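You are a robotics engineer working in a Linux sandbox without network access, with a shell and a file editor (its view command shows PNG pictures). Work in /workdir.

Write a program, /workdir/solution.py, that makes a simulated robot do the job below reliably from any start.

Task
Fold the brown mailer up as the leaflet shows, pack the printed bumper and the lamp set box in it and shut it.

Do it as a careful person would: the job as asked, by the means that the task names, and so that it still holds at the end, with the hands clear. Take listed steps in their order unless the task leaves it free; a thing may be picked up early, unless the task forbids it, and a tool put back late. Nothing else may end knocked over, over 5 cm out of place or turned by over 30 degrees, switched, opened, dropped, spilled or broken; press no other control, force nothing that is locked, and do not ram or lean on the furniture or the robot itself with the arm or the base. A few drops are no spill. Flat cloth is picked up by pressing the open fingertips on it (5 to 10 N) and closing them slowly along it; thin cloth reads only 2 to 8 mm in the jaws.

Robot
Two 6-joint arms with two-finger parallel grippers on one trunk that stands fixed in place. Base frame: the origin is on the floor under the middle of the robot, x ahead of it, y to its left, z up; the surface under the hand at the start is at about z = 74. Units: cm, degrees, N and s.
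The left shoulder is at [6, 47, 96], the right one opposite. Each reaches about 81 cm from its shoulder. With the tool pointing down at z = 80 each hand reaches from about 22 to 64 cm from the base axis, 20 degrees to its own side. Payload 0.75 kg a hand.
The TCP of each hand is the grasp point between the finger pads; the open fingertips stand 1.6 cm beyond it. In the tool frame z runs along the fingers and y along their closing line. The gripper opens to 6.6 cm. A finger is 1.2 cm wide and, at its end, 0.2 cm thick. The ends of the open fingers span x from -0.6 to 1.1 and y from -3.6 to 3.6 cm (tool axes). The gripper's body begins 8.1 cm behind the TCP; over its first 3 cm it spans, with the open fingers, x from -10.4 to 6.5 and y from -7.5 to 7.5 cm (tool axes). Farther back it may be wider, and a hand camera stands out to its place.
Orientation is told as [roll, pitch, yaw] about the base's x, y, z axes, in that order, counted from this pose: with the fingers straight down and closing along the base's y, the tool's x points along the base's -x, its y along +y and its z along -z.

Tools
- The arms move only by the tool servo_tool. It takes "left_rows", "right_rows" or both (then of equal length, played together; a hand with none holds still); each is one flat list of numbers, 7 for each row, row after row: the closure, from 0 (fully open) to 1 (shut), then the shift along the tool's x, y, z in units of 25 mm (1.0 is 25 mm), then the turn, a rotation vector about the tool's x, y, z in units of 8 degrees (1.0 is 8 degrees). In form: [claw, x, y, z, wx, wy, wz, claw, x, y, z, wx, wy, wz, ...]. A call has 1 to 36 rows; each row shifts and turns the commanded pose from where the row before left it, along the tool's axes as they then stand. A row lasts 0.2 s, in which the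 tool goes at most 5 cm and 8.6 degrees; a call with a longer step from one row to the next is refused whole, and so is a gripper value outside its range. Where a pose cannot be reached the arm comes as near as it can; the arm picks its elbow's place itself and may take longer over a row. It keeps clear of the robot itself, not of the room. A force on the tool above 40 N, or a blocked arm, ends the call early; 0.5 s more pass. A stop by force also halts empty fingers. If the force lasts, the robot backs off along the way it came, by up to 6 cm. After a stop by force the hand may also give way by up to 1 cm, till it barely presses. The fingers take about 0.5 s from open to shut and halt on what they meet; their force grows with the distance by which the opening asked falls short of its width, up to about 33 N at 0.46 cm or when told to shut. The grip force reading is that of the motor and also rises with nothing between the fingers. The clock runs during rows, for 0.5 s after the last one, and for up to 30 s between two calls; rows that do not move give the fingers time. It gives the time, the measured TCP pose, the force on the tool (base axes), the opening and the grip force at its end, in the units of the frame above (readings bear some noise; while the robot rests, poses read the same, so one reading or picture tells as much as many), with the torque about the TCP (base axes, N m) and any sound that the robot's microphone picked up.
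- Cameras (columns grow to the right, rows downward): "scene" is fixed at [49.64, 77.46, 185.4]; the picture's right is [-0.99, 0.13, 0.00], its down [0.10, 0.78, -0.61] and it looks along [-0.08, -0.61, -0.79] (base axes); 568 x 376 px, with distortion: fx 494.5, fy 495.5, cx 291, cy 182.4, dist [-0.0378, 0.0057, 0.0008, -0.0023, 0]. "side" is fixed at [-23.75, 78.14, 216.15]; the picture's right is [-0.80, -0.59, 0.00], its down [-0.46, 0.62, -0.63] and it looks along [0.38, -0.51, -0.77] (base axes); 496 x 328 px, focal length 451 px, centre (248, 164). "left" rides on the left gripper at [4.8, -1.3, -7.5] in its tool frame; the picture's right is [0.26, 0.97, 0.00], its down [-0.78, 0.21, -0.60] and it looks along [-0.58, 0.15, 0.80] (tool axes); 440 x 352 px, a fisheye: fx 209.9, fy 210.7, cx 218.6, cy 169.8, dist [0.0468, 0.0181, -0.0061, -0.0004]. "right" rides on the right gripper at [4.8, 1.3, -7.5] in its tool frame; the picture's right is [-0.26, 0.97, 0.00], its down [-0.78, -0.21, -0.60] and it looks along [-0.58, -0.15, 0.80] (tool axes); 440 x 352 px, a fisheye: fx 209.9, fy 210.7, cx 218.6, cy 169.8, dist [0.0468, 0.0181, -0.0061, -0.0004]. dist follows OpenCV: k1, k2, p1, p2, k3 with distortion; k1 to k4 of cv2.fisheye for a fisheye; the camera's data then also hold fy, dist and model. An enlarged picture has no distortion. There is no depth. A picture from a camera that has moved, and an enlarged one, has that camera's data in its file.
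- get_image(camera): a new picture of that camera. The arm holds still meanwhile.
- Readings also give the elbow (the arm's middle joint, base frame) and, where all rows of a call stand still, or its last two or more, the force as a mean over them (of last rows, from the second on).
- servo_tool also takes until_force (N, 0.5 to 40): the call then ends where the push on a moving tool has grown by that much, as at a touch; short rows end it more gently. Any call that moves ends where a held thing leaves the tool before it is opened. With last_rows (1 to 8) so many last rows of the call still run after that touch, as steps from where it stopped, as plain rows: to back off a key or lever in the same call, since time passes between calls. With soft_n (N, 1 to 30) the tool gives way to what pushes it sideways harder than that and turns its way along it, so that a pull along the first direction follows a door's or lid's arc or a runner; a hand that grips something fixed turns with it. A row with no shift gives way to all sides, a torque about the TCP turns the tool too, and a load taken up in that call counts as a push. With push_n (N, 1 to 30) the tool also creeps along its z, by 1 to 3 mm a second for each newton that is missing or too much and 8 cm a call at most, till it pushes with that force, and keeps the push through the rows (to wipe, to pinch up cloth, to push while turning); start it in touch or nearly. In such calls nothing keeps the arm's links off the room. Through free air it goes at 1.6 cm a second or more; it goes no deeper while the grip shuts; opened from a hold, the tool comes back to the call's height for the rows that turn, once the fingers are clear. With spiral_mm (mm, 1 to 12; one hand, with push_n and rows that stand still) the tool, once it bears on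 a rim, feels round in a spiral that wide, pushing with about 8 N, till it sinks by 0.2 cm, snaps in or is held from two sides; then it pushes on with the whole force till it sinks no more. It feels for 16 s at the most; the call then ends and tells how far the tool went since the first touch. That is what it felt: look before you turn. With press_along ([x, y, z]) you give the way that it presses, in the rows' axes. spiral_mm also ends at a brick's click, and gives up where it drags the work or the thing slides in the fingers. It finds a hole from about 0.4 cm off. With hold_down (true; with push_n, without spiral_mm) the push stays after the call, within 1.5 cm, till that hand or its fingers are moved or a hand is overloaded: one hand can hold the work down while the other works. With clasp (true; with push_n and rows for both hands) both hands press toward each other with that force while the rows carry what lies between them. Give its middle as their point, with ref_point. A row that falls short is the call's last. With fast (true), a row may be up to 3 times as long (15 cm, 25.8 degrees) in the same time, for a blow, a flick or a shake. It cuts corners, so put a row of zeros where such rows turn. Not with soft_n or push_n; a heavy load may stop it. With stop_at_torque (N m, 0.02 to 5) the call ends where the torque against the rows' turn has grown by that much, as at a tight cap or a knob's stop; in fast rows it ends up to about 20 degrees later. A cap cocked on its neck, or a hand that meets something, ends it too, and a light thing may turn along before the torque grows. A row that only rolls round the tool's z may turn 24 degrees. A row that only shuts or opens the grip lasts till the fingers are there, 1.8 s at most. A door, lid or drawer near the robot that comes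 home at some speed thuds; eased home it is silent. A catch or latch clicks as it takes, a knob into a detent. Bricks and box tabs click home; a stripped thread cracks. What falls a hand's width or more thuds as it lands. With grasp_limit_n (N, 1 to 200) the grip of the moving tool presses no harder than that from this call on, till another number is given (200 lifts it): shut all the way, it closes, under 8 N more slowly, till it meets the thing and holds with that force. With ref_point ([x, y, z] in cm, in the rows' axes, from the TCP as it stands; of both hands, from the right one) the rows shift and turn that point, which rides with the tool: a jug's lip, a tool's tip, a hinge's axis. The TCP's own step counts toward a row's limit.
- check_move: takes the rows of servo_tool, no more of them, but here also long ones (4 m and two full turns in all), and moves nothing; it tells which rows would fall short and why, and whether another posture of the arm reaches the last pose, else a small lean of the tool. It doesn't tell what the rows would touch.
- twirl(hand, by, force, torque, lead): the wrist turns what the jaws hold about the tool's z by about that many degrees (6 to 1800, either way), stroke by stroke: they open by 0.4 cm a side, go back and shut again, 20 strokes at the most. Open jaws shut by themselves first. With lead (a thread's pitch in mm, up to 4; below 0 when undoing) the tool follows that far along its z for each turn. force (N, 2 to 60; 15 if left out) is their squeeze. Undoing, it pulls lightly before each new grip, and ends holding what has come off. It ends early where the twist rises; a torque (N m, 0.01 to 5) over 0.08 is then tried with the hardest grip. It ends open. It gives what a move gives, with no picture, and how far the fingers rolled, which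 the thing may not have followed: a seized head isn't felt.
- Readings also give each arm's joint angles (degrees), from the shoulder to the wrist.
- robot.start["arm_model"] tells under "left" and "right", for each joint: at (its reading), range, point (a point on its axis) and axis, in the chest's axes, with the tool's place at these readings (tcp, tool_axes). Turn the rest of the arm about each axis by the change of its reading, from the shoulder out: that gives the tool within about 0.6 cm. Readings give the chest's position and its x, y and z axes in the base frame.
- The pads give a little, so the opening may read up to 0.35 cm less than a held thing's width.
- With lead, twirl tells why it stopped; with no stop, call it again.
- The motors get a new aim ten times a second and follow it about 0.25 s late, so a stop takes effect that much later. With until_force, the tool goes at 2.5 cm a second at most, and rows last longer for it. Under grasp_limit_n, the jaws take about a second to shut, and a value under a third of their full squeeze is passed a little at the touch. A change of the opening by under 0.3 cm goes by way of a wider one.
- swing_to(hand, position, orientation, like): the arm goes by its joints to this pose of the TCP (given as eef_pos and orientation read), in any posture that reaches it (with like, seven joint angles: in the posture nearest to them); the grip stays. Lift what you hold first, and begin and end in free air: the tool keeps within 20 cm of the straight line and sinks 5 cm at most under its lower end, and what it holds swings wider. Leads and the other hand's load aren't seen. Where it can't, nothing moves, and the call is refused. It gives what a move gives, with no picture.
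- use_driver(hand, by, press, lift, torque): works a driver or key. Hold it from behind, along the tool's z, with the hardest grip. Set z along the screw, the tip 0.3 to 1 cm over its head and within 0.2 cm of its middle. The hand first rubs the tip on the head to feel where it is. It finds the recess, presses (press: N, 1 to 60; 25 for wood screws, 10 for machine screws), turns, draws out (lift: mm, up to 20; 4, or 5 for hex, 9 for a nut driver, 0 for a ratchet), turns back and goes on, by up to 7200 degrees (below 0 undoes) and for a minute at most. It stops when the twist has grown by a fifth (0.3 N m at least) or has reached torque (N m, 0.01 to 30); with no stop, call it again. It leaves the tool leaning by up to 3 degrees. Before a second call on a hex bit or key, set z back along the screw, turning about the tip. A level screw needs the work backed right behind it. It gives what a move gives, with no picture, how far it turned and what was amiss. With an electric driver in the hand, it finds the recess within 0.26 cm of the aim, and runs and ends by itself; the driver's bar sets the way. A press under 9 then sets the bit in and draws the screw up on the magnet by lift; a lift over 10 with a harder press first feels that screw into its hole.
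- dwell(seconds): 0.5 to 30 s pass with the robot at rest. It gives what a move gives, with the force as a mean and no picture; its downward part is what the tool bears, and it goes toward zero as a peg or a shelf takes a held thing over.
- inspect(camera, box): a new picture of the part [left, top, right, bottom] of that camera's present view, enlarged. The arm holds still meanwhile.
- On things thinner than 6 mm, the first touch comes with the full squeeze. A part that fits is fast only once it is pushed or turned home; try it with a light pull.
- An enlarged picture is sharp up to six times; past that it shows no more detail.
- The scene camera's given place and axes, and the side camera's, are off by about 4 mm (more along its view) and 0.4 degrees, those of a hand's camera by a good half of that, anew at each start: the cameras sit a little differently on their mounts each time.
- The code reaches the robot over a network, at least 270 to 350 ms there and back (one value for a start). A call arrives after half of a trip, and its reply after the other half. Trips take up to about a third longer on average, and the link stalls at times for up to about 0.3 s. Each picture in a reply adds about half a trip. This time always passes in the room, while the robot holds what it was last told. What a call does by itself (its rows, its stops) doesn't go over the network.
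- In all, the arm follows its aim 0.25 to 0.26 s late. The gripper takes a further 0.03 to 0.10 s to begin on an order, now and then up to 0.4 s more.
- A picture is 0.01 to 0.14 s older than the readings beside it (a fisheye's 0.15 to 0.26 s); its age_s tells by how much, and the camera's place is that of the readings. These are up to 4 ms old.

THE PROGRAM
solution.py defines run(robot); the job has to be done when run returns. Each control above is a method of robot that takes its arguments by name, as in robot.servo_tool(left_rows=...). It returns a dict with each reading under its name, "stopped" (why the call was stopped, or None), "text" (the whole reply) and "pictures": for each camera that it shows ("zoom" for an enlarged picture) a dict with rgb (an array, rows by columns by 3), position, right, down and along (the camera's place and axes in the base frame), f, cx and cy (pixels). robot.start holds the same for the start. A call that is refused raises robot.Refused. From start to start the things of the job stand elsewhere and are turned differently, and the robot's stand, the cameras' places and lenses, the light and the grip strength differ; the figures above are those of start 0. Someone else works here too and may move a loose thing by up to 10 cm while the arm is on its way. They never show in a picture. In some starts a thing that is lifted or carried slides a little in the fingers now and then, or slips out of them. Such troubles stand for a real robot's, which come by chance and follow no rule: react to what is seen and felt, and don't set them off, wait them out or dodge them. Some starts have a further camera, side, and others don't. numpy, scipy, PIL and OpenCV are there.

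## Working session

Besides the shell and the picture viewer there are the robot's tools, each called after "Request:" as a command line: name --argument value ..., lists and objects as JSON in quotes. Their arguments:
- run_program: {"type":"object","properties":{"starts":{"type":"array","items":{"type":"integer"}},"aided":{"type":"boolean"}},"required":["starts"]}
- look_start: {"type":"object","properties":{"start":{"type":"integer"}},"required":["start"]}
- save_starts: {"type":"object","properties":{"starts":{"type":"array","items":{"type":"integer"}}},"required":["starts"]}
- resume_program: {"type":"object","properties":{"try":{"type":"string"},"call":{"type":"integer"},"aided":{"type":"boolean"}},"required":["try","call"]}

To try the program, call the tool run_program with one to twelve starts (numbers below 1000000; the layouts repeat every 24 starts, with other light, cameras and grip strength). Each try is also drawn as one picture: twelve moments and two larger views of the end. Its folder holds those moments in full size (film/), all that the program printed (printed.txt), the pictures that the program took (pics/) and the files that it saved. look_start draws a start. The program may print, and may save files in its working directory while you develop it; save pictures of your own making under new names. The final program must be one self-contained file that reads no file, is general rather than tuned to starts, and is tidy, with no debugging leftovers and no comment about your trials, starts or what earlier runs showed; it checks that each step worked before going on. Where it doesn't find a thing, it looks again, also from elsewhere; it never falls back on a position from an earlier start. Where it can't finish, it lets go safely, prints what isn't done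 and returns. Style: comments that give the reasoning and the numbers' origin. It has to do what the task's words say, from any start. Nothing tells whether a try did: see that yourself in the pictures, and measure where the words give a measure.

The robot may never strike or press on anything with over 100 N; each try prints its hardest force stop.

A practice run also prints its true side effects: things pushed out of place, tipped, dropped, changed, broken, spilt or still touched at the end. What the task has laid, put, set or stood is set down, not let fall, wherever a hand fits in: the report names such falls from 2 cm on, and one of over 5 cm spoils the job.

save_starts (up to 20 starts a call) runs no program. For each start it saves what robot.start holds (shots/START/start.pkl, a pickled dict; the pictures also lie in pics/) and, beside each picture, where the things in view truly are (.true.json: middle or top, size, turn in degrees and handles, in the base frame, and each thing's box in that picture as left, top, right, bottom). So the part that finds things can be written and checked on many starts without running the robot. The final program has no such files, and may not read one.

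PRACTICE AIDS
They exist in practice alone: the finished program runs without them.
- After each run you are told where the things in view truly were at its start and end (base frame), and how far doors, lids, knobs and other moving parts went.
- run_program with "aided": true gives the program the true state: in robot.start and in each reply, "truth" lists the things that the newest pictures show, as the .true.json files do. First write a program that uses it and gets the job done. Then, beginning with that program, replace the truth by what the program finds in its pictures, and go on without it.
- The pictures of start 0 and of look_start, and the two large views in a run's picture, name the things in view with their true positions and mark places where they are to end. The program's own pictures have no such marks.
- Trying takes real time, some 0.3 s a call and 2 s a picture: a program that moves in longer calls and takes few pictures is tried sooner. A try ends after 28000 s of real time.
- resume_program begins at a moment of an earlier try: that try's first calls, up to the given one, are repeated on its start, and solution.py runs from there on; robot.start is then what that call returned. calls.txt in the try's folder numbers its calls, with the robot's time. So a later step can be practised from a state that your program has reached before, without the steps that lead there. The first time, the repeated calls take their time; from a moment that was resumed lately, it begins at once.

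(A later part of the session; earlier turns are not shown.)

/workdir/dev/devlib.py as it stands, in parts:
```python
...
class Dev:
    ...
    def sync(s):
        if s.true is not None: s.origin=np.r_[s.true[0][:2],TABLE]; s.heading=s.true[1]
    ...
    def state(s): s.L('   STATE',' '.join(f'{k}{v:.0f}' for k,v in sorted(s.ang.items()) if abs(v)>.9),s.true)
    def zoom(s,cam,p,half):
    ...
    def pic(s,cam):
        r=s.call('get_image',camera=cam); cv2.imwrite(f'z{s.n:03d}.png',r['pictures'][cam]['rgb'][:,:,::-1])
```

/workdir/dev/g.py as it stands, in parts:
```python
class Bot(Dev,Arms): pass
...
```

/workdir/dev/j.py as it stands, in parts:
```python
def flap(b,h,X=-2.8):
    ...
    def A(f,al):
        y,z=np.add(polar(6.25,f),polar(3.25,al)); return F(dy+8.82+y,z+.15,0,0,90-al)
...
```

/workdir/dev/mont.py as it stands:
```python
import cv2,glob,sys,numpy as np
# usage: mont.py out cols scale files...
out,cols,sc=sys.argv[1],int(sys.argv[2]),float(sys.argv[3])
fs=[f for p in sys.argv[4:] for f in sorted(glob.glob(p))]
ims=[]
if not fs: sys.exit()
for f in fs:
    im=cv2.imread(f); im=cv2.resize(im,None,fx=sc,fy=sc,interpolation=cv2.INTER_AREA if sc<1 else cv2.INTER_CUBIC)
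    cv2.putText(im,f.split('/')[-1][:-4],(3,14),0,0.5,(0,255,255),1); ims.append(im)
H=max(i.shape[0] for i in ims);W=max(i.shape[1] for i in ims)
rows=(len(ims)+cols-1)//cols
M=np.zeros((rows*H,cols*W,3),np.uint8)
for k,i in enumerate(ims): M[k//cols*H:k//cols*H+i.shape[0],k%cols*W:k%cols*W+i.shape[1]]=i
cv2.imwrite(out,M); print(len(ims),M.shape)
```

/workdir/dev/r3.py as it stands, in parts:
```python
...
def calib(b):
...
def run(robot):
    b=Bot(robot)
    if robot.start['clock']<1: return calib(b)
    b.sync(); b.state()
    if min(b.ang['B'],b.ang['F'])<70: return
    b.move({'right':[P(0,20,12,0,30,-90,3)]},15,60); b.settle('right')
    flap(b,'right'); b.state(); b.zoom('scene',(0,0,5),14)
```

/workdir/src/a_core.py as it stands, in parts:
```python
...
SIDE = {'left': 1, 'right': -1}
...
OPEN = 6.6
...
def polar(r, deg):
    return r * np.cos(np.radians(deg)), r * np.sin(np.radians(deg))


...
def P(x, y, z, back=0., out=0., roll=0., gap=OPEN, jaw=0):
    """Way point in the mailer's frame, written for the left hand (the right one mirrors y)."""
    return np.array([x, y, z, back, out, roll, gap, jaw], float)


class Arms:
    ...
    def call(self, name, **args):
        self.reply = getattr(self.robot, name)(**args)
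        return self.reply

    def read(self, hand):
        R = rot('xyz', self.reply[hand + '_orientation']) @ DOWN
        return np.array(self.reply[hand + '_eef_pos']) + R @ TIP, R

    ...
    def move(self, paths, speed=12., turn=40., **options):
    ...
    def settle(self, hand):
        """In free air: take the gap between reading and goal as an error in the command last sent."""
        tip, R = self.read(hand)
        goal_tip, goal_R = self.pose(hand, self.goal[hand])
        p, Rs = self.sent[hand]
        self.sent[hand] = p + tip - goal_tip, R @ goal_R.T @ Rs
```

```bash
cd /workdir && cat dev/devlib.py dev/g.py dev/h.py dev/i.py dev/j.py
```

```text
# ---------------------------------------------------------------- dev only
from scipy.spatial import cKDTree
import sys
SHORT={'front wall':'F','back wall':'B','lid':'lid','tuck flap':'tuck'}
for s_ in('left','right'):
    for a_,b_ in(('front ear','fe'),('back ear','be'),('outer wall','o'),('wall top','t'),('inner wall','i'),('lid wing','w')): SHORT[s_+' '+a_]=s_[0].upper()+b_
def _grid(xs,ys,ds,st=1.2):
    g=[np.linspace(a,b,max(2,int(np.ceil(abs(b-a)/st))+1)) for a,b in(xs,ys,ds)]
    G=np.stack(np.meshgrid(*g,indexing='ij'),-1); m=np.ones(G.shape[:3],bool); m[1:-1,1:-1,1:-1]=0
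    return G[m]*[1,1,-1]
BODYP={'rail':np.r_[_grid((-2.2,2.0),(-7.5,7.5),(9,11.5)),_grid((-3.3,3.3),(-3.5,3.5),(9,11.5))],'cam':_grid((4.1,6.5),(-2.5,2.5),(8.7,11)),
       'big':np.r_[_grid((-10.9,-6.5),(-2.5,2.5),(10.5,15.5)),_grid((-6.5,-3),(-2,2),(13,15.5))],'wrist':_grid((-3,3),(-3,3),(11.5,23),1.5)}
def hand_pts(h,tip,R,gap):
    o={k:tip+v@R.T for k,v in BODYP.items()}
    f=[(x,s*(gap/2+y),-d) for d in np.arange(3,9.1,1) for s in(1,-1) for x in np.linspace(-min(3,.55+.38*d),min(3,.55+.28*d),4) for y in(.087*d,min(2.6,.2+.43*d))]
    o['fing']=tip+np.array(f)@R.T
    q,_=ik(h,tip,R); az,up=np.radians([-SIDE[h]*q[0],q[1]+11.31]); E=np.array([6,47*SIDE[h],96])+UPPER*np.array([np.sin(up)*np.cos(az),np.sin(up)*np.sin(az),np.cos(up)])
    W=tip-R@TIP-HAND*R[:,2]; u=unit(W-E); a=unit(np.cross(u,[0,0,1])); c=np.cross(u,a)
    o['arm']=np.array([E+(W-E)*t+2.8*(a*np.cos(k)+c*np.sin(k)) for t in np.linspace(0,1,12) for k in np.arange(6)*1.047])
    return o
def panel_pts(A):
    g=lambda k:A.get(k,0.)
    def rect(T,x0,x1,y0,y1,keep=None):
        p=_grid((x0,x1),(y0,y1),(0,0),0.9)
        if keep: p=p[keep(p)]
        return p@T[0].T+T[1]
    def hinge(T,ax,pt,a):
        R=Rot.from_rotvec(np.radians(a)*np.array(ax,float)).as_matrix(); pt=np.array(pt,float); return T[0]@R,T[0]@(pt-R@pt)+T[1]
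    I=(np.eye(3),np.array([0,0,.15])); F=hinge(I,(0,1,0),(-5.15,0,0),g('F')); B=hinge(I,(0,-1,0),(5.15,0,0),g('B')); L=hinge(B,(0,-1,0),(10.93,0,0),g('lid')); K=hinge(L,(0,-1,0),(20.9,0,0),g('tuck'))
    o={'F':rect(F,-10.92,-5.15,-8.5,8.5),'B':rect(B,5.15,10.93,-8.5,8.5),'lid':rect(L,10.93,20.9,-7.7,7.7),'tuck':rect(K,20.9,26,-7.5,7.5)}
    for n,s in(('L',1),('R',-1)):
        o[n+'fe']=rect(hinge(F,(s,0,0),(0,8.5*s,0),g(n+'fe')),-10.7,-5.5,8.5*s,13*s); o[n+'be']=rect(hinge(B,(s,0,0),(0,8.5*s,0),g(n+'be')),5.5,10.7,8.5*s,13*s)
        o[n+'w']=rect(hinge(L,(s,0,0),(0,7.7*s,0),g(n+'w')),11.2,20.5,7.7*s,12*s,lambda p:abs(p[:,1])-7.7<(p[:,0]-11)*.9)
        O=hinge(I,(s,0,0),(0,8.82*s,0),g(n+'o')); T=hinge(O,(s,0,0),(0,14.63*s,0),g(n+'t')); N=hinge(T,(s,0,0),(0,15.31*s,0),g(n+'i'))
        o[n+'o']=rect(O,-5.15,5.15,8.82*s,14.63*s); o[n+'i']=rect(N,-4.9,4.9,15.31*s,20.9*s)
    return o
class Dev:
    """mixin: logs, truth, clearance"""
    def __init__(s,robot):
        s.log=open('log.txt','a'); s.ang={}; s.n=0; s.true=None; s.items={}; s.tag=''; s.quiet=False; s.warn=[]; s.seen=set(); s.mock=type(robot).__name__=='M'; s.shown={}
        s.cams=dict(robot.start.get('pictures',{})); super().__init__(robot); s.take(robot.start); s.shown=dict(s.ang)
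    def L(s,*a): print(*a,file=s.log,flush=True)
    def take(s,r):
        tr=r.get('truth',[])
        if isinstance(tr,dict): tr=tr['things']
        for t in tr:
            n=t['name'].replace('brown mailer ','')
            if n in SHORT: s.ang[SHORT[n]]=t['now']
            elif t['name']=='brown mailer': s.true=(np.array(t['centre']),(t['yaw']+90+180)%360-180,t['tilt'])
            else: s.items[n]=t
    def sync(s):
        if s.true is not None: s.origin=np.r_[s.true[0][:2],TABLE]; s.heading=s.true[1]
    def call(s,name,**k):
        r=super().call(name,**k); s.n+=1; s.take(r)
        if r.get('stopped') or 'short' in r.get('text',''): s.L('   STOP',s.n,r.get('stopped'),[l[:200] for l in r['text'].split('\n') if 'short' in l])
        for l in r.get('text','').split('\n'):
            if l and not l.startswith(('clock','left_','right_','chest','stopped','truth')) and l[:25] not in s.seen: s.L('   TEXT',s.n,l[:250]); s.seen|={l[:25]}-{l[:25]*('sound' in l or 'click' in l or 'force' in l)}
        return r
    def follow(s,steps,tag='',**k):
        w=[]; N=len(next(iter(steps.values()))); hh=(99,''); tb=(99,'')
        for h in steps:
            Q=[ik(h,*s.pose(h,g)) for g in steps[h]]; q=np.array([x[0] for x in Q]); d=max(x[1] for x in Q)
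            if d>59.8 or abs(q[:,5]).max()>168 or abs(q[:,3]).max()>168 or q[:,1].max()>68 or q[:,4].min()<8 or q[:,4].max()>122 or q[:,2].max()>165: w.append(f'IK {h[0]} d{d:.1f} {q.min(0).round().astype(int).tolist()} {q.max(0).round().astype(int).tolist()}')
        for i in sorted(set(range(0,N,2 if s.mock else 99))|{N-1}):
            Pn={}
            for h in SIDE:
                g=steps[h][i] if h in steps else s.goal[h]; Pn[h]=hand_pts(h,*s.pose(h,g),g[7])
            nm={h:np.concatenate([[k_]*len(v) for k_,v in Pn[h].items()]) for h in SIDE}; A={h:np.vstack(list(Pn[h].values())) for h in SIDE}
            d,j=cKDTree(A['left']).query(A['right'],distance_upper_bound=4); m=d.argmin()
            if d[m]<hh[0]: hh=(d[m],f"{nm['left'][j[m]]}/{nm['right'][m]}@{i}/{N}")
            for h in steps:
                m=A[h][:,2].argmin()
                if nm[h][m]!='fing' and A[h][m,2]-TABLE<tb[0]: tb=(A[h][m,2]-TABLE,h[0]+nm[h][m])
        if hh[0]<2.2: w.append(f'HH {hh[0]:.1f} {hh[1]}')
        if tb[0]<1.0: w.append(f'TB {tb[0]:.1f} {tb[1]}')
        if s.true is not None:
            pp=panel_pts(s.ang); Rb=rot('Z',s.true[1]); ob=np.r_[s.true[0][:2],TABLE]
            pn=np.concatenate([[n]*len(p) for n,p in pp.items()]); T=cKDTree(np.vstack(list(pp.values()))); worst={}
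            for i in sorted(set(range(0,N,2 if s.mock else 4))|{N-1}):
                for h in steps:
                    for k_,v in hand_pts(h,*s.pose(h,steps[h][i]),steps[h][i][7]).items():
                        pl=np.maximum(v[:,0]-17.5,v[:,2]-84).min()
                        if pl<1: worst[h[0]+k_+'~plat']=min(worst.get(h[0]+k_+'~plat',(9,0)),(pl,i))
                        if k_=='fing': continue
                        d,j=T.query((v-ob)@Rb,distance_upper_bound=3); m=d.argmin()
                        if d[m]<0.9: n=f'{h[0]}{k_}~{pn[j[m]]}'; worst[n]=min(worst.get(n,(9,0)),(d[m],i))
            w+=[f'{n} {d:.1f}@{i}/{N}' for n,(d,i) in worst.items()]
        ok=super().follow(steps,**k)
        if tag or w or not ok or any(abs(v-s.shown.get(k,0))>3 for k,v in s.ang.items()): s.status(tag,list(steps),w)
        return ok
    def status(s,tag,hands=(),w=()):
        r=s.reply; t=f"{s.n} {tag}"; f=lambda v,n=1:','.join(f'{x:.{n}f}' for x in v)
        for h in hands:
            p,R=s.read(h); Z=rot('Z',-s.heading)
            t+=f" |{h[0]} {f(s.local(p))} e{f(Z@(p-s.goal[h][:3]))} F{f(Z@r[h+'_contact_force'],0)} w{r[h+'_width']:.2f}"
        if s.true is not None:
            t+=f" |box {f(s.local(s.true[0])[:2])} {s.true[1]-s.heading:.0f}"+(f" t{s.true[2]}" if s.true[2] else '')
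            t+=''.join(f' {k}{v:.0f}' for k,v in sorted(s.ang.items()) if abs(v-s.shown.get(k,0))>1.4)
            s.shown.update({k:v for k,v in s.ang.items() if abs(v-s.shown.get(k,0))>1.4})
        s.L(t+(' !! '+'; '.join(w) if w else ''))
    def state(s): s.L('   STATE',' '.join(f'{k}{v:.0f}' for k,v in sorted(s.ang.items()) if abs(v)>.9),s.true)
    def zoom(s,cam,p,half):
        if cam not in s.cams:
            try: s.cams[cam]=s.call('get_image',camera=cam)['pictures'][cam]
            except Exception: return
        c=s.cams[cam];d=s.world(p)-c['position'];z=d@c['along']
        u=c['cx']+c['f']*(d@c['right'])/z;v=c['cy']+c['f']*(d@c['down'])/z;w=half*c['f']/z
        H,Wd=c['rgb'].shape[:2]
        r=s.call('inspect',camera=cam,box=[int(max(0,u-1.5*w)),int(max(0,v-w)),int(min(Wd,u+1.5*w)),int(min(H,v+w))])
        cv2.imwrite(f'z{s.n:03d}.png',r['pictures']['zoom']['rgb'][:,:,::-1])
    def pic(s,cam):
        r=s.call('get_image',camera=cam); cv2.imwrite(f'z{s.n:03d}.png',r['pictures'][cam]['rgb'][:,:,::-1])
class Bot(Dev,Arms): pass
CX=36
def ismock(b): return type(b.robot).__name__=='M'
def both(b,path,*a,**k): return b.move({'left':path,'right':path},*a,**k)
def lag(b,h):
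    return rot('Z',-b.heading)@(b.read(h)[0]-b.goal[h][:3])*[1,SIDE[h],1]
def hold(b,h,x,y,out=15,roll=0,back=0,gap=0,n=15):
    o=(back,out,roll,gap)
    b.move({h:[P(x,y,7,*o),P(x,y,1.5,*o),P(x,y,1.0,*o),P(x,y,0.6,*o),P(x,y,0.3,*o)]},20)
    b.press(h,n); b.status('held',[h]); b.sync(); b.held=(h,x,y,o)
def unhold(b,z=9):
    h,x,y,o=b.held
    b.move({h:[P(x,y,z,*o)]},12,tag='unhold'); b.settle(h)
def drag(b,x=CX,y=0,a=0,Y=11.5):
    b.sync(); F=lambda z:P(0,Y,z,0,8,0,0)
    both(b,[F(10),F(1.5),F(1),F(.4),F(-.2)],20,tag='dpress'); b.sync()
    for i in range(3):
        t=np.array([x,y,TABLE]); d=t-np.r_[b.true[0][:2],TABLE]; da=a-b.true[1]
        if np.linalg.norm(d)<.8 and abs(da)<2.5: break
        b.origin=b.origin+d; b.heading+=da
        both(b,[F(-0.2)],6,18,tag='dragged')
        if ismock(b): b.robot.r['truth'][0].update(centre=[x,y,74.1],yaw=a-90); b.take(b.robot.r)
    both(b,[F(5)],10); b.sync()
def lift_edge(b,h,X,E,L,roll,d=1.2):
    """lifts a flat edge and leaves the outer finger under the panel; returns where the edge was felt or None"""
    mock=ismock(b); z0=0
    F=lambda y,z,dx=0:P(X+dx,y,z0+z,0,8,roll,OPEN,1 if roll==0 else -1)
    lead=[F(E+1,5),F(E+1.1,1.2),F(E+1.15,.6),F(E+1.2,.2)]
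    for aim in np.arange(-.3,-1.6,-.35):
        b.move({h:lead+[F(E+1.25,aim)]},20,tag='touch'); lead=[]
        if lag(b,h)[2]>.25 or mock: break
    z0=aim+lag(b,h)[2]+.3*mock; at=99; behind=0; lead=[F(E+1.2,0)]; felt=None
    for aim in np.arange(E-.7,E-2.8,-.4):
        if not b.move({h:lead+[F(aim,.3*max(0,behind-.2),-.35)]},3,tag='seek'): break
        lead=[]; behind=lag(b,h)[1]+1.2*mock
        if (at-aim-behind<.17 and behind>.6) or behind>1.4 or mock: felt=aim+behind; break
        at=aim+behind
    b.L('   edge',felt,'z0',round(z0,2))
    if felt is None: return None
    A=lambda f,r=L,d=d,dx=-.35:F(felt-L+polar(r,f)[0]-d,0.3+polar(r,f)[1],dx)
    b.move({h:[A(f) for f in np.linspace(0,48,7)]},5,tag='lift')
    b.move({h:[A(48,L,0,0),A(40,L+1,0,0),A(20,L+1.2,0,0),F(felt+1,.4),F(felt+.3,.3)]},10,tag='off')
    b.move({h:[F(felt-.7,.35),A(15,L-.3,.7,0),A(30,L-1,.7,0),A(42,L-1.5,.5,0)]},5,tag='under')
    return felt+.1-.5*mock
def framed(tip,R,gap,jaw=0,near=0.):
    back,out,roll=Rot.from_matrix(R@DOWN).as_euler('YXZ',degrees=True)
    return P(*tip,back,-out,(roll-near+180)%360-180+near,gap,jaw)
def on_ear(e,th,ph,sg,gap=0,jaw=0,r=2.3,rho=2.1,back=0,dy=0):
    c,s=polar(1,th); up,n,Y=np.array([e*c,0,s]),np.array([-e*s,0,c]),np.array([0,1.,0])
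    c,s=polar(1,ph); u,m=c*Y+s*n,c*n-s*Y
    c,s=polar(1,sg); z=-(c*u+s*up)
    return framed(np.array([5.15*e,8.5+dy,.15])+r*up+rho*u-back*z,np.c_[np.cross(-m,z),-m,z],gap,jaw,-60*e)
WALL={-1:dict(sg=48,th=[0,50,90,110,140],ph=[85,85,0,-25,-40]),1:dict(sg=35,th=[0,30,60,90,110,140],ph=[80,72,38,-5,-45,-55])}
def wall(b,h,e,top=140):
    o=OTHER[h]; W=WALL[e]; sg=W['sg']; X=7.5*e; s1=15
    F=lambda y,z,gap=OPEN:P(X,y,z,0,8,0,gap,1); dy=0
    b.move({h:[P(X,16,10,0,8,0)],o:[P(4*e,8,10,0,18,0,0)]},20)
    for k in range(3):
        hold(b,o,4*e,5,out=18,n=17)
        E=lift_edge(b,h,X,13.15,4.65,0,1.2+.15*k)
        if E is not None: dy=E-13.15
        g=on_ear(e,0,82,s1,dy=dy); g1=on_ear(e,0,82,s1,3,1,dy=dy+.4)
        b.move({h:[F(9.7+dy,2.2,4.5),g1,g,g]},6,tag='pinch')
        if b.reply[h+'_width']>.08 or ismock(b): break
        b.pic(h); b.move({h:[g1,g1,F(11,7,4)]},10); unhold(b,7)
    else: return False
    unhold(b,7); hold(b,o,0,17.5,20,n=17)
    A=lambda th,*a:on_ear(e,th,np.interp(th,[0,30],[82,np.interp(30,W['th'],W['ph'])]),*a,dy=dy)
    b.move({h:[A(t,s1) for t in(10,20,30,40,50,62,62,62)]},6,tag='first')
    b.move({h:[A(t,s1) for t in(50,40,30)]+[A(30,s1,1.2,1),A(30,s1,1.2,1)]},6,tag='loose')
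    b.move({h:[A(30,(s1+sg)/2,1.2,1),A(30,sg,1.2,1),A(30,sg),A(30,sg)]},6,tag='again')
    G=lambda th,**k:on_ear(e,th,np.interp(th,W['th'],W['ph']),sg,dy=dy,**k)
    for a in ((30,90),(90,top)): b.move({h:[G(t) for t in np.arange(a[0]+5,a[1]+1,5)]},6,40,tag='over')
    b.wait(6); b.status('held')
    b.move({h:[G(t) for t in np.linspace(top,84,12)[1:]]},6,40,tag='back')
    b.move({h:[G(84,gap=2.5),G(84,gap=2.5),G(84,gap=2.5,back=7)]},10,tag='free'); b.settle(h)
    unhold(b,9); return True
def grab(b,h,y=4.5,out=25):
    F=lambda z,gap,x=-5.2:P(x,y,z,0,out,90,gap)
    b.move({h:[P(-5,20,13,0,10,b.goal[h][6],4),P(-6,18,13,0,10,90,4),F(9,4.5,-5.5)]},20,80)
    b.move({h:[F(3.2,4.5,-5.5)]},10,tag='astride'); b.move({h:[F(3.2,0),F(3.2,0)]},tag='grab')
    b.press(h,15); b.status('held',[h]); b.sync()
def ungrab(b,h,y=4.5,out=25):
    F=lambda z,gap,x=-5.2:P(x,y,z,0,out,90,gap)
    b.move({h:[F(3.3,0),F(3.3,0)]}); b.restart(h); b.move({h:[F(3.3,4,-5.5),F(3.3,4,-5.5),F(10,4,-5.5),P(-6,18,13,0,10,90,4)]},15,tag='ungrab'); b.settle(h)
def ear(b,h,e,out=65,z=3.6,wait=3):
    x0=5.28
    def B(ph,rho=None):
        y,n=polar(rho or np.interp(ph,[90,180],[3.2,2.3]),ph)
        return P(e*(x0-n),8.5+y,z,-5*e,out,-90,np.clip(n+np.interp(ph,[60,90,110],[2.8,1.5,.15]),0,OPEN),-e)
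    s=B(-50,4.5); s1=s.copy(); s1[1:3]=17,6
    b.move({h:[P(-3,20,13,0,10,b.goal[h][6],0),P(-3,20,13,0,10,-90,0)]*int(abs(b.goal[h][6]+90)>20)+[s1]},20,80); b.settle(h); b.move({h:[s]},10)
    b.move({h:[B(p) for p in(-30,-10,10,30)]},5,tag='break')
    b.move({h:[B(p) for p in(50,70,90)]},5,tag='sweep')
    b.move({h:[B(p) for p in(110,130,150)]},5,tag='sweep')
    c=P(e*(x0-.3),6.2,z,-5*e,out,-90,0); b.move({h:[c,c,c]},4,tag='clamp'); b.wait(wait)
    b.move({h:[B(150),B(130),B(110),B(95),P(e*2.2,11,z+1,-5*e,out,-90,5,-e),P(e*2.2,16,7,-5*e,out,-90,3,-e)]},8,tag='free')
def flap(b,h,X=-2.8):
    F=lambda y,z,gap=OPEN,jaw=-1,out=8,x=None:P(X if x is None else x,y,z,0,out,-180,gap,jaw)
    b.move({h:[P(X,20,14,0,8,b.goal[h][6],OPEN),P(X,20,14,0,8,-180,OPEN)]},20,80)
    for k in range(2):
        E=lift_edge(b,h,X,20.85,5.85,-180,1.2+.15*k)
        if E is None: return
        dy=E-20.85
        b.move({h:[F(dy+16.6,3.2,4.5),F(dy+16.1,3.3,3),F(dy+15.6,3.4,0,0),F(dy+15.6,3.4,0,0)]},5,tag='pinch')
        if b.reply[h+'_width']>.08 or ismock(b): break
        b.move({h:[F(dy+16.3,3.4,3),F(dy+16.3,3.4,3),F(dy+18,9,4)]},10)
    def A(f,al):
        y,z=np.add(polar(6.25,f),polar(3.25,al)); return F(dy+8.82+y,z+.15,0,0,90-al)
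    for fs in((10,20,30),(40,50,60),(70,80,90)): b.move({h:[A(f,np.interp(f,[0,90],[82,100])) for f in fs]},6,tag='raise')
    b.zoom('side',(0,-6,5),12)
    def C(ps,rho=4,jaw=-1,gap=3,out=8):
        z,y=polar(rho,ps); return F(dy+8.6-y,6.1+z,gap,jaw,out,-1)
    p=A(90,100); p[6:]=3,-1
    b.move({h:[p,p,C(25)]},5,tag='open')
    for ps in((40,55),(75,95)): b.move({h:[C(p,out=14) for p in ps]},5,tag='roll')
    b.move({h:[C(95,gap=0,out=14),C(95,gap=0,out=14),C(72,gap=0,out=5,jaw=1),C(72,gap=6.6,out=5,jaw=1)]},5,tag='swap')
    for ps,g in((95,6),(115,4.9),(135,3.7),(155,2.4)): b.move({h:[C(ps,4,1,g,3)]},5,tag='roll')
    b.zoom('side',(0,-6,5),12)
    c=F(dy+8.5,2.3,0,0,0,-1); b.move({h:[c,c,c]},4,tag='clamp'); b.zoom('side',(0,-6,5),12)
    b.move({h:[F(dy+8.5,2.3,3,0,0,-1),F(dy+8.5,2.3,3,0,0,-1),F(dy+8.5,9,3,0,0,-1),F(20,14,3,0,8,-3)]},10,tag='free')
```

```bash
cd /workdir && cat dev/r1.py dev/r3.py dev/mock.py dev/cal.py mk.sh last.sh dev/top.py; ls runs | tail -20; ls start0 start0/pics
```

```text
def run(robot):
    b=Bot(robot); drag(b,36,1,0); wall(b,'left',-1); b.state()
    b.move({'left':[P(0,18,12,0,10,0,0)]},20)
    wall(b,'left',1); b.state()
    if not ismock(b) and min(b.ang['F'],b.ang['B'])<70: return
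    b.move({'left':[P(0,19,10,0,20,0,0)]},15,60)
    grab(b,'right'); ear(b,'left',-1); b.state(); ear(b,'left',1); b.state()
    b.move({'left':[P(-3,20,13,0,10,-90,0)]},15,60)
    ungrab(b,'right')
    grab(b,'left'); ear(b,'right',-1); b.state(); ear(b,'right',1); b.state()
    b.move({'right':[P(0,20,12,0,30,-90,3)]},15,60); b.L('MARK',b.n)
    flap(b,'right'); b.state(); b.zoom('scene',(0,0,5),14)
import pickle
def calib(b):
    drag(b,37,0,0); data=[]
    park=P(0,24,14,0,10,0,0)
    for h in SIDE:
        b.move({OTHER[h]:[park],h:[P(0,14,12,0,10,0,OPEN)]},20,80)
        L=[P(0,14,12,0,10,0),P(-7.5,10,2,0,8,0),P(7.5,10,2,0,8,0),on_ear(1,90,-5,35,OPEN)+[0,0,2,0,0,0,0,0],on_ear(1,140,-55,35,OPEN)+[0,0,2,0,0,0,0,0],P(7.5,10,4,0,8,0),on_ear(-1,30,82,48,OPEN),on_ear(-1,90,0,48,OPEN)+[0,0,2,0,0,0,0,0],on_ear(-1,140,-40,48,OPEN)+[0,0,2,0,0,0,0,0],
           P(0,14,8,0,20,-90),P(-3,9,5,5,65,-90),P(3,9,5,-5,65,-90),P(0,14,8,0,20,-90),P(-2.8,18,2,0,8,-180),P(-1,6,7,0,8,-180),P(0,10,10,0,10,0),P(-5.2,4.5,3.2,0,25,90),P(0,0,3,0,0,90),P(0,4,10,-20,0,0),P(0,4,10,20,0,0)]
        for i,p in enumerate(L):
            b.move({h:[p,p,p]},20,80)
            r=b.call('get_image',camera=h); data.append((h,i,p,{k:v for k,v in r.items()}))
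    pickle.dump(data,open('calib.pkl','wb'))
def run(robot):
    b=Bot(robot)
    if robot.start['clock']<1: return calib(b)
    b.sync(); b.state()
    if min(b.ang['B'],b.ang['F'])<70: return
    b.move({'right':[P(0,20,12,0,30,-90,3)]},15,60); b.settle('right')
    flap(b,'right'); b.state(); b.zoom('scene',(0,0,5),14)
# kinematic stand-in: python3 dev/mock.py [start]  (runs solution.py, perfect arms, box fixed)
import sys,os,pickle,json,glob,numpy as np
from scipy.spatial.transform import Rotation as Rot
n=sys.argv[1] if len(sys.argv)>1 else '6'
st=pickle.load(open(f'/workdir/shots/{n}/start.pkl','rb')); D=np.diag([-1.,1,-1])
class M:
    Refused=RuntimeError
    def __init__(s):
        s.start=st; s.r={k:v for k,v in st.items() if k!='pictures'}; s.r['truth']=[{'name':'brown mailer','centre':[float(os.environ.get('CX',36)),0,74.1],'yaw':-90,'tilt':0}]; st['truth']=s.r['truth']; s.r['truth'][0]['centre'][1]=float(os.environ.get('CY',0)); s.r['text']=''; s.r['stopped']=None; s.t=0
    def servo_tool(s,**k):
        for h in('left','right'):
            if h+'_rows' not in k: continue
            p=np.array(s.r[h+'_eef_pos'],float); R=Rot.from_euler('xyz',s.r[h+'_orientation'],degrees=True).as_matrix()@D
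            rows=np.array(k[h+'_rows']).reshape(-1,7); assert len(rows)<=36
            for w in rows:
                assert np.linalg.norm(w[1:4])<=2.0 and np.linalg.norm(w[4:])<=1.075,w
                p=p+R@w[1:4]*2.5; R=R@Rot.from_rotvec(np.radians(w[4:]*8)).as_matrix()
            s.r[h+'_eef_pos']=p; s.r[h+'_orientation']=Rot.from_matrix(R@D).as_euler('xyz',degrees=True); s.r[h+'_width']=6.6*(1-w[0])
        return dict(s.r)
    def dwell(s,**k): return dict(s.r)
    def swing_to(s,hand,position,orientation,**k): s.r[hand+'_eef_pos']=position; s.r[hand+'_orientation']=orientation; return dict(s.r)
    def get_image(s,camera): return dict(s.r,pictures=st['pictures'])
    def inspect(s,camera,box): return dict(s.r,pictures={'zoom':st['pictures']['scene']})
src=open('/workdir/solution.py').read(); os.makedirs('/tmp/mock',exist_ok=True); os.chdir('/tmp/mock')
for f in glob.glob('*'): os.remove(f)
g={}; exec(compile(src,'solution.py','exec'),g); m=M()
for kv in os.environ.get('ANG','').split():
    k,v=kv.split('='); m.r['truth'].append({'name':{b:a for a,b in g['SHORT'].items()}[k],'now':float(v)})
for h in('left','right'):
    if os.environ.get('UP'): m.r[h+'_eef_pos']=st[h+'_eef_pos']=[35,22 if h=='left' else -18,90]
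g['run'](m)
for l in open('log.txt'):
    if '!!' in l: print(l.split('|')[0],l.split('!!')[1],end='')
import pickle,numpy as np,cv2,sys
from scipy.optimize import least_squares
exec(open('/workdir/src/a_core.py').read())
def proj(c,P,pos=None,R=None):
    R=np.c_[c['right'],c['down'],c['along']] if R is None else R; pos=np.array(c['position']) if pos is None else pos
    d=(P-pos)@R; r=np.hypot(d[:,0],d[:,1]); th=np.arctan2(r,d[:,2]); k=c['dist']
    td=th*(1+k[0]*th**2+k[1]*th**4+k[2]*th**6+k[3]*th**8)
    return np.c_[c['cx']+c['f']*td*d[:,0]/r,c['cy']+c['fy']*td*d[:,1]/r],th
if __name__=='__main__':
    D=pickle.load(open('/workdir/runs/051_start31/calib.pkl','rb'))
    h,i,p,r=D[1]; print(r.keys()); print([(t['name'][13:],t.get('box')) for t in (r['truth']['things'] if isinstance(r['truth'],dict) else r['truth'])])
    ims=[d[3]['pictures'][d[0]]['rgb'][:,:,::-1] for d in D[:20]]
    cv2.imwrite('/tmp/a.png',cv2.resize(np.vstack([np.hstack(ims[i:i+5]) for i in range(0,20,5)]),None,fx=.8,fy=.8,interpolation=cv2.INTER_AREA))
cat src/a_core.py dev/devlib.py "$@" > solution.py
d=$(ls -d runs/* | tail -1); cat $d/log.txt | tail -${3:-80}; tail -5 $d/printed.txt; python3 dev/mont.py /tmp/a.png ${1:-3} ${2:-0.8} "$d/z*.png"
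import pickle,sys,numpy as np,cv2,json
def proj(c,X):
    d=X-np.array(c['position']); z=d@c['along']; x=d@c['right']/z; y=d@c['down']/z
    k=c.get('dist')
    if k is not None:
        r2=x*x+y*y; g=1+k[0]*r2+k[1]*r2*r2; x,y=x*g+2*k[2]*x*y+k[3]*(r2+2*x*x),y*g+k[2]*(r2+2*y*y)+2*k[3]*x*y
    return c['cx']+c['f']*x,c['cy']+c.get('fy',c['f'])*y
T=[]
for n in range(24):
    st=pickle.load(open(f'shots/{n}/start.pkl','rb')); c=st['pictures']['scene']; s=2.6
    xs=80-np.arange(int(72*s))/s; ys=50-np.arange(int(100*s))/s
    X=np.stack([*np.meshgrid(xs,ys,indexing='ij'),np.full((len(xs),len(ys)),74.)],-1); u,v=proj(c,X)
    im=cv2.remap(c['rgb'],u.astype('f4'),v.astype('f4'),cv2.INTER_LINEAR)[:,:,::-1].copy()
    for x in(17.5,62,66): im[int((80-x)*s),::3]=(0,0,255)
    cv2.putText(im,str(n),(2,14),0,.5,(0,255,255),1); T.append(im)
cv2.imwrite('/tmp/a.png',np.vstack([np.hstack(T[i:i+5]+[T[0]*0]*(5-len(T[i:i+5]))) for i in range(0,24,5)]))
040_start6
041_start6
042_start6
043_start6
044_start6
045_start6
046_start6
047_start6
048_start6
049_start31
049_start37
049_start6
050_start22
050_start31
050_start37
050_start6
051_start22
051_start31
051_start6
052_start6
start0:
pics

start0/pics:
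000_left.json
000_left.png
000_right.json
000_right.png
000_scene.json
000_scene.png
000_side.json
000_side.png
```

View /workdir/start0/pics/000_scene.png

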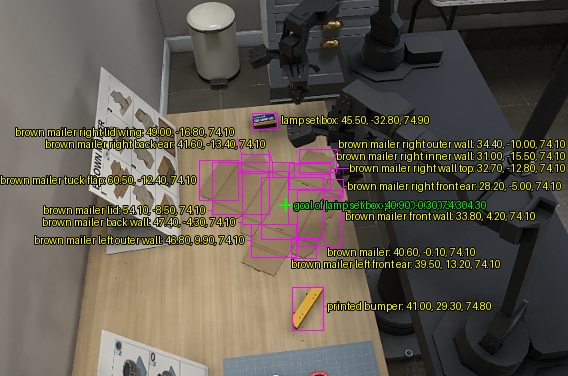

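```bash
cd /workdir && python3 - <<'E'
import re
s=open('src/a_core.py').read()
s=s.replace("""        self.reply = getattr(self.robot, name)(**args)
        return self.reply
""","""        reply = getattr(self.robot, name)(**args)
        if 'left_eef_pos' in reply:
            self.reply = reply
        return reply
""")
open('src/a_core.py','w').write(s)
s=open('dev/j.py').read()
s=s[:s.index("    b.zoom('side',(0,-6,5),12)")]
s+='''    p=A(90,100); p[6:]=4,-1; q=A(70,100); q[6:]=4,0; r=q.copy(); r[2]=13.5
    b.move({h:[p,q,r,F(18,13,5.8,0,30)]},12,tag='open'); b.settle(h)
    roll(b,h,dy*0)
def roll(b,h,dy=0,X=-1.3):
    def C(ps,zo,rho=4,away=0,bias=.4):
        z,y=polar(rho,ps); O=np.array([8.95-bias,zo]); d=np.array([8.45-y,6.1+z])-O
        return P(X,O[0]+away+dy,zo,0,np.degrees(np.arctan2(d[1],-d[0])),-180,np.hypot(*d),-1)
    b.move({h:[C(40,5.2,away=8)]},15,tag='side'); b.move({h:[C(40,4.2,away=3),C(40,4.2)]},8,tag='upright')
    b.zoom('side',(0,-6*(h=='right')+6*(h=='left'),5),12)
    for ps in(((55,4.2),(70,4.1),(90,3.9)),((105,3.6),(120,3.2)),((135,2.8),(150,2.4))): b.move({h:[C(*p) for p in ps]},5,tag='roll')
    b.zoom('side',(0,-6*(h=='right')+6*(h=='left'),5),12)
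    F=lambda z,gap,y=8.5,out=0: P(X,y+dy,z,0,out,-180,gap)
    b.move({h:[F(2.1,0),F(2.1,0),F(2.1,0)]},4,tag='clamp'); b.zoom('side',(0,-6*(h=='right')+6*(h=='left'),5),12)
    b.move({h:[F(2.1,3),F(2.1,3),F(9,3),F(14,3,20,8)]},10,tag='free')
'''
open('dev/j.py','w').write(s)
open('dev/r3.py','w').write('''def run(robot):
    b=Bot(robot)
    b.sync(); b.state()
    b.move({'right':[P(0,20,12,0,30,-90,3)]},15,60); b.settle('right')
    flap(b,'right'); b.state(); b.zoom('scene',(0,0,5),14); b.pic('right')
''')
E
sh mk.sh dev/g.py dev/h.py dev/i.py dev/j.py dev/r3.py; UP=1 CX=38 CY=1 ANG="F=82 B=83" python3 dev/mock.py
```

```text
12 open   IK r d54.8 [34, 10, 62, -6, 41, -175] [58, 45, 118, 40, 82, -121]
13 side   IK r d35.0 [26, 13, 121, 55, 39, 125] [31, 28, 123, 94, 48, 169]
16 roll   IK r d43.7 [37, 32, 99, 37, 31, -180] [46, 34, 113, 100, 42, 163]
```

```bash
cd /workdir && python3 - <<'E'
s=open('dev/j.py').read()
s=s[:s.index("    p=A(90,100); p[6:]=4,-1")]
s+='''    p=A(90,100); p[6:]=4,-1; q=A(70,100); q[6:]=4,0; q[4]=0; r=q.copy(); r[2]=13.5
    b.move({h:[p,q,r,F(16,13,OPEN,1,10)]},12,tag='open'); b.settle(h)
    roll(b,h,dy*0)
def roll(b,h,dy=0,X=-1.3):
    I=lambda y,z,gap,out=10:P(X,y+dy,z,0,out,-180,gap,1)
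    Z=lambda:b.zoom('side',(0,6*SIDE[h],5),12)
    b.move({h:[I(15,8.6,OPEN),I(5.6,8.6,OPEN)]},10,tag='upright'); Z()
    b.move({h:[I(4.6,7.3,OPEN),I(4.4,5.9,6.2)]},5,tag='roll')
    b.move({h:[I(4.5,5.3,4.2),I(4.5,5.3,4.2),I(5,4.1,3.6,8)]},5,tag='roll')
    b.move({h:[I(5.6,3.2,3,6),I(6.45,2.6,2.2,4)]},5,tag='roll'); Z()
    F=lambda z,gap,y=8.5,out=0: P(X,y+dy,z,0,out,-180,gap)
    b.move({h:[F(2.1,0),F(2.1,0),F(2.1,0)]},4,tag='clamp'); Z()
    b.move({h:[F(2.1,3),F(2.1,3),F(9,3),F(14,3,20,8)]},10,tag='free')
'''
open('dev/j.py','w').write(s)
E
sh mk.sh dev/g.py dev/h.py dev/i.py dev/j.py dev/r3.py; UP=1 CX=38 CY=1 ANG="F=82 B=83" python3 dev/mock.py
```

```text
(no output)
```

Request:
resume_program --try "050_start6" --call 107 --aided true

```text
start 6: the program ran to its end; ended at 298 s after 26 calls; force stops 3, the hardest at 40 N; side effects: mailer front is still touched; picture: runs/053_start6/film.png
truly, at the start (base frame, cm): brown mailer middle [37.9, 1.3, 74.1], turned -96.0 degrees; printed bumper middle [34.1, 37.4, 74.8], turned 142.0 degrees; brown mailer inside top [38.3, 1.2, 74.3], turned -96.0 degrees; lamp set box middle [33.4, -26.6, 74.9], turned -78.0 degrees; brown mailer right wall top middle [36.3, -13.6, 74.1], turned to -0.0 degrees (shut 90.0, open 0.0); brown mailer right outer wall middle [36.7, -10.4, 74.1], turned to -0.0 degrees (shut 90.0, open 0.0); brown mailer right inner wall middle [36.0, -16.7, 74.1], turned to -0.0 degrees (shut 90.0, open 0.0); brown mailer right front ear middle [28.9, -8.6, 74.1], turned to -0.0 degrees (shut 90.0, open 0.0); brown mailer left front ear middle [31.1, 12.8, 74.1], turned to -0.0 degrees (shut 90.0, open 0.0); brown mailer left wall top middle [39.4, 16.2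, 74.1], turned to -0.0 degrees (shut 90.0, open 0.0); brown mailer left outer wall middle [39.1, 13.0, 74.1], turned to -0.0 degrees (shut 90.0, open 0.0); brown mailer left inner wall middle [39.7, 19.3, 74.1], turned to -0.0 degrees (shut 90.0, open 0.0); brown mailer right back ear middle [44.6, -10.2, 74.1], turned to 0.0 degrees (shut 90.0, open 0.0); brown mailer front wall middle [29.9, 2.1, 74.1], turned to 0.0 degrees (shut 90.0, open 0.0); brown mailer left back ear middle [46.9, 11.2, 74.1], turned to 0.0 degrees (shut 90.0, open 0.0); brown mailer back wall middle [45.9, 0.5, 74.1], turned to -0.0 degrees (shut 90.0, open 0.0)
truly, at the end (base frame, cm): brown mailer middle [39.1, 3.1, 74.2], turned -91.0 degrees; printed bumper middle [34.1, 37.4, 74.8], turned 142.0 degrees; brown mailer inside top [39.5, 3.1, 74.3], turned -91.0 degrees; lamp set box middle [33.4, -26.6, 74.9], turned -78.0 degrees; brown mailer left front ear middle [36.4, 11.7, 76.9], turned to 88.2 degrees (shut 90.0, open 0.0); brown mailer front wall middle [34.0, 3.2, 77.0], turned to 90.8 degrees (shut 90.0, open 0.0); brown mailer left outer wall middle [39.3, 14.9, 74.2], turned to 0.7 degrees (shut 90.0, open 0.0); brown mailer left back ear middle [42.9, 11.2, 77.4], turned to 99.9 degrees (shut 90.0, open 0.0); brown mailer right inner wall middle [38.9, -10.9, 81.8], turned to 2.0 degrees (shut 90.0, open 0.0); brown mailer left wall top middle [39.3, 18.1, 74.2], turned to 0.1 degrees (shut 90.0, open 0.0); brown mailer back wall middle [45.0, 3.1, 77.0], turned to 76.1 degrees (shut 90.0, open 0.0); brown mailer right front ear middle [36.1, -4.9, 76.9], turned to 100.7 degrees (shut 90.0, open 0.0); brown mailer right wall top middle [38.9, -9.5, 79.0], turned to 11.5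 degrees (shut 90.0, open 0.0); brown mailer left inner wall middle [39.4, 21.3, 74.3], turned to -0.1 degrees (shut 90.0, open 0.0); brown mailer left lid wing middle [47.0, 12.9, 84.6], turned to 0.3 degrees (shut 90.0, open 0.0); brown mailer lid middle [46.9, 3.0, 84.6], turned to -0.5 degrees (shut 90.0, open 0.0)
truly, parts that move: brown mailer right wall top turns from 90 (shut) to 0 (open) degrees: -0 at the start, -0.3 to 22.1 on the way, 11.5 at the end; brown mailer right outer wall turns from 90 (shut) to 0 (open) degrees: -0 at the start, -0 to 91.6 on the way, 91.3 at the end; brown mailer right inner wall turns from 90 (shut) to 0 (open) degrees: -0 at the start, -16.9 to 58 on the way, 2 at the end; brown mailer right front ear turns from 90 (shut) to 0 (open) degrees: -0 at the start, -0 to 135.1 on the way, 100.7 at the end; brown mailer left front ear turns from 90 (shut) to 0 (open) degrees: -0 at the start, -0 to 88.2 on the way, 88.2 at the end; brown mailer left wall top turns from 90 (shut) to 0 (open) degrees: -0 at the start, -0 to 0.1 on the way, 0.1 at the end; brown mailer left outer wall turns from 90 (shut) to 0 (open) degrees: -0 at the start, -0 to 1.1 on the way, 0.7 at the end; brown mailer left inner wall turns from 90 (shut) to 0 (open) degrees: -0 at the start, -0.1 to -0 on the way, -0.1 at the end
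```

```bash
cd /workdir && sh last.sh 3 0.8
```

```text
   STATE B78 F91 Lbe100 Lfe88 Rbe100 Rfe101 Rw1 (array([38. ,  2.4, 74.2]), -4.0, 0)
   TEXT 1 right joints allow a turn about the tool's z of: [260.0, -90.0]
   TEXT 1 stops so far: 1, the hardest at 40 N
3 touch |r -2.7,-19.1,0.5 e0.1,-0.3,0.4 F-1,1,20 w6.62 |box 0.1,0.0 0
4 seek |r -2.8,-17.8,0.5 e0.4,-1.0,-0.1 F-11,-21,15 w6.62 |box 0.1,0.0 0
5 seek |r -2.7,-17.7,0.5 e0.4,-1.2,-0.3 F-9,-25,12 w6.62 |box 0.1,0.0 0
   edge 20.9938223945688 z0 0.08
6 lift |r -2.7,-15.0,5.0 e0.4,-0.5,-0.2 F0,-5,-8 w6.61 |box 0.1,0.1 1 Ri46 Rt14
7 off |r -2.6,-18.2,0.6 e0.2,-0.2,-0.3 F-9,-11,4 w6.57 |box 0.1,0.1 1 Ri20 Rt0
8 under |r -2.5,-15.1,3.5 e0.3,-0.5,-0.3 F-8,-15,4 w6.61 |box 0.2,0.1 1 Ri45 Rt10
9 pinch |r -2.6,-15.6,3.4 e0.2,0.2,-0.0 F10,18,-8 w0.20 |box 0.1,0.0 1 Ri58 Ro11 Rt12
10 raise |r -2.8,-14.5,6.1 e0.0,0.1,-0.5 F-7,-8,-3 w0.20 |box 0.1,-0.1 0 t1 Ri44 Ro36 Rt8
11 raise |r -2.7,-12.2,7.9 e0.1,-0.3,-0.9 F-10,-14,-4 w0.20 |box 0.2,-0.1 1 t1 Ri30 Ro60 Rt5
12 raise |r -2.7,-9.0,8.8 e0.1,-0.5,-0.8 F-11,-22,-2 w0.20 |box 0.3,-0.1 1 t1 Ri13 Ro88 Rt0
13 open |r -2.6,-19.3,12.2 e0.2,-0.1,-0.3 F11,11,-2 w6.56 |box 0.3,-0.1 1 Ri29 Ro41 Rt3
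14 upright |r -1.4,-9.1,7.9 e-0.1,-0.3,-0.1 F-9,-14,1 w6.56 |box 0.3,-0.1 1 Ri34 Ro59 Rt5
   TEXT 15 taken
   TEXT 16 3.91 times; it has an f, cx and cy of its own
17 roll |r -1.2,-6.5,7.4 e0.1,1.0,2.0 F-10,-14,18 w6.16 |box 0.3,-0.1 1 Ri29 Ro87 Rt-0
   STOP 18 stopped in row 3 (right hand): the force on the tool passed its limit at 40 N (the readings are from after the stop); the commanded pose is now the measured one []
   TEXT 18 stops so far: 2, the hardest at 40 N
18 roll |r -0.8,-6.8,7.1 e0.0,0.0,0.0 F8,8,6 w3.62 |box 0.6,0.2 3 Rfe135 Ri13 Ro92 Rt17
   STOP 19 stopped in row 5 (right hand): the force on the tool passed its limit at 40 N (the readings are from after the stop); the commanded pose is now the measured one []
   TEXT 19 stops so far: 3, the hardest at 40 N
19 roll |r -0.5,-6.8,7.0 e0.0,0.0,0.0 F4,5,5 w3.02 |box 0.8,0.5 3 B77 Rfe131 Ri1 Rt22 !! rrail~Ri 0.3@5/6; rcam~Ri 0.5@5/6
   STOP 21 stopped in row 5 (right hand): the force on the tool passed its limit at 40 N (the readings are from after the stop); the commanded pose is now the measured one []
   TEXT 21 stops so far: 4, the hardest at 40 N
21 clamp |r 0.0,-7.8,6.8 e0.0,0.0,0.0 F5,6,6 w0.36 |box 1.0,0.9 4 Rfe128 Ri-17 Rt17 !! rcam~Ri 0.3@8/9; rrail~Ri 0.2@8/9
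23 free |r -1.5,-19.9,14.0 e-0.2,0.1,0.0 F9,12,-2 w3.05 |box 1.0,0.9 3 Rfe101 Ri2 Rt12 !! rrail~Ri 0.7@4/15; rcam~Ri 0.4@4/15
   STATE B76 F91 Lbe100 Lfe88 Rbe100 Rfe101 Ri2 Ro91 Rt12 Rw1 (array([39.1,  3.2, 74.2]), -1.0, 0)
   TEXT 25 3.18 times; it has an f, cx and cy of its own
5 (604, 1362, 3)
```

View /tmp/a.png

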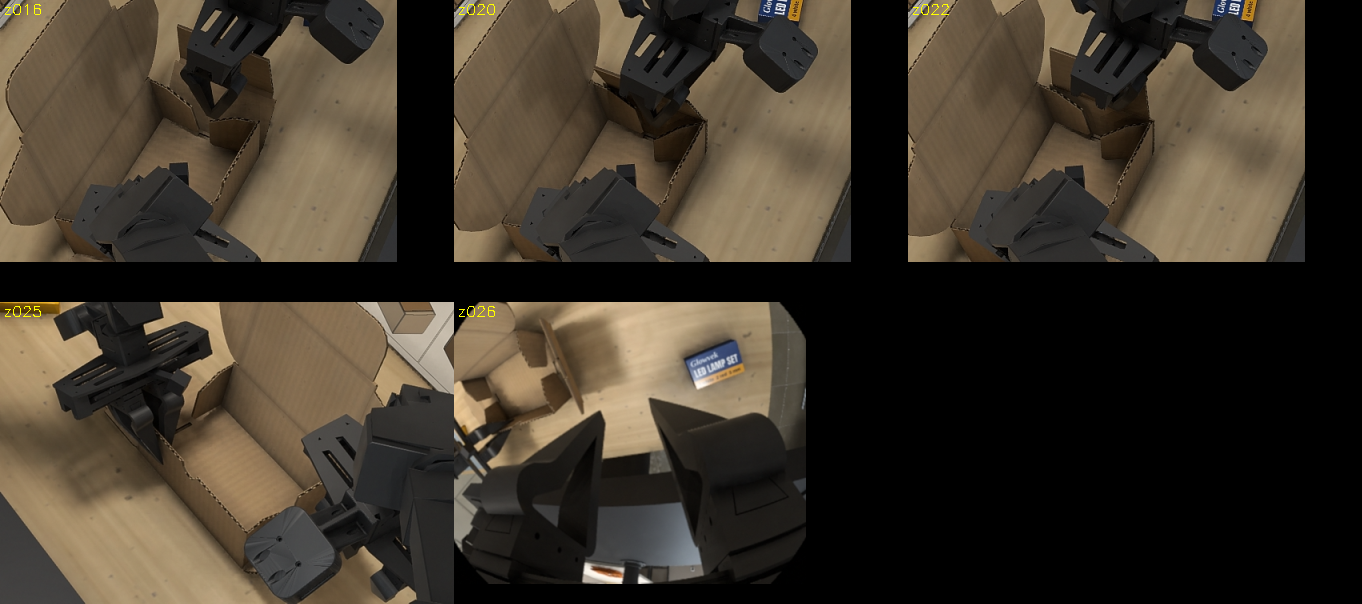

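```bash
cd /workdir && python3 - <<'E'
s=open('dev/j.py').read()
s=s.replace("F(16,13,OPEN,1,10)","F(19,13,OPEN,1,10)").replace("[I(15,8.6,OPEN),I(5.6,8.6,OPEN)]","[I(19,7.6,OPEN),I(14,7.6,OPEN),I(9,8.6,OPEN),I(5.6,8.6,OPEN)]")
open('dev/j.py','w').write(s)
E
sh mk.sh dev/g.py dev/h.py dev/i.py dev/j.py dev/r3.py; UP=1 CX=38 CY=1 ANG="F=82 B=83" python3 dev/mock.py
cat > /tmp/v.py <<'E'
import pickle,numpy as np
D=pickle.load(open('/workdir/runs/051_start31/calib.pkl','rb'))
h,i,p,r=D[1]; print(r.keys()); c=r['pictures'][h]; print({k:v for k,v in c.items() if k!='rgb'}); print(r['truth'] if not isinstance(r['truth'],dict) else r['truth']['things'][:2])
E
python3 /tmp/v.py | cut -c1-1500
```

```text
dict_keys(['stopped', 'text', 'taken', 'truth', 'pictures'])
{'position': array([24.67,  9.92, 84.98]), 'right': array([-0.2732,  0.9526, -0.1332]), 'down': array([0.7725, 0.2997, 0.5598]), 'along': array([ 0.5732,  0.05  , -0.8179]), 'f': 209.9, 'cx': 218.6, 'cy': 169.8, 'fy': 210.7, 'dist': array([ 0.0468,  0.0181, -0.0061, -0.0004]), 'model': 'fisheye', 'age_s': 0.227}
[{'name': 'brown mailer', 'centre': [37.0, 0.1, 74.2], 'size': [17.6, 10.3, 0.3], 'yaw': -89.0, 'tilt': 0, 'foot_top_z': [74.0, 74.3]}, {'name': 'printed bumper', 'centre': [50.4, 33.4, 74.8], 'size': [11.6, 2.4, 1.7], 'yaw': 136.0, 'tilt': 0, 'foot_top_z': [74.0, 75.7]}, {'name': 'brown mailer inside', 'top': [37.4, 0.1, 74.3], 'size': [13.2, 7.6], 'yaw': -89.0}, {'name': 'lamp set box', 'centre': [35.5, -34.4, 74.9], 'size': [7.0, 4.2, 1.8], 'yaw': -30.0, 'tilt': 0, 'foot_top_z': [74.0, 75.8]}, {'name': 'brown mailer left front ear', 'centre': [29.0, 10.8, 74.2], 'handles': [[29.4, 12.5, 74.2]], 'moves': 'turns', 'axis': [1.0, 0.01, 0.0], 'pivot': [28.8, 8.5, 74.2], 'now': 0.0, 'shut_open': [90.0, 0.0]}, {'name':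 'brown mailer left outer wall', 'centre': [36.9, 11.9, 74.2], 'moves': 'turns', 'axis': [1.0, 0.01, 0.0], 'pivot': [36.9, 8.9, 74.2], 'now': -0.0, 'shut_open': [90.0, 0.0]}, {'name': 'brown mailer left wall top', 'centre': [36.9, 15.1, 74.2], 'moves': 'turns', 'axis': [1.0, 0.01, 0.0], 'pivot': [36.9, 14.7, 74.1], 'now': 0.3, 'shut_open': [90.0, 0.0]}, {'name': 'brown mailer front wall', 'centre': [29.0, 0.0, 74.2], 'moves': 'turns', 'axis': [-0.01, 1.0, 0.0], 'pivot': [31.9, 0.1, 74.2], 'now': 0.1, 'shut_open': [90.0, 0.0]}, {'name': 'brown mailer left inner wall', 'centre': [36.8, 18.2, 74.2], 'handles': [[36.8, 20.3, 74.2]], 'moves': 'turns', 'axis': [1.0, 0.01, 0.0], 'pivot': [36.9, 15.4, 74.2], 'now': -0.0, 'shut_open': [90.0, 0.0]}, {'name': 'brown mailer lef
```

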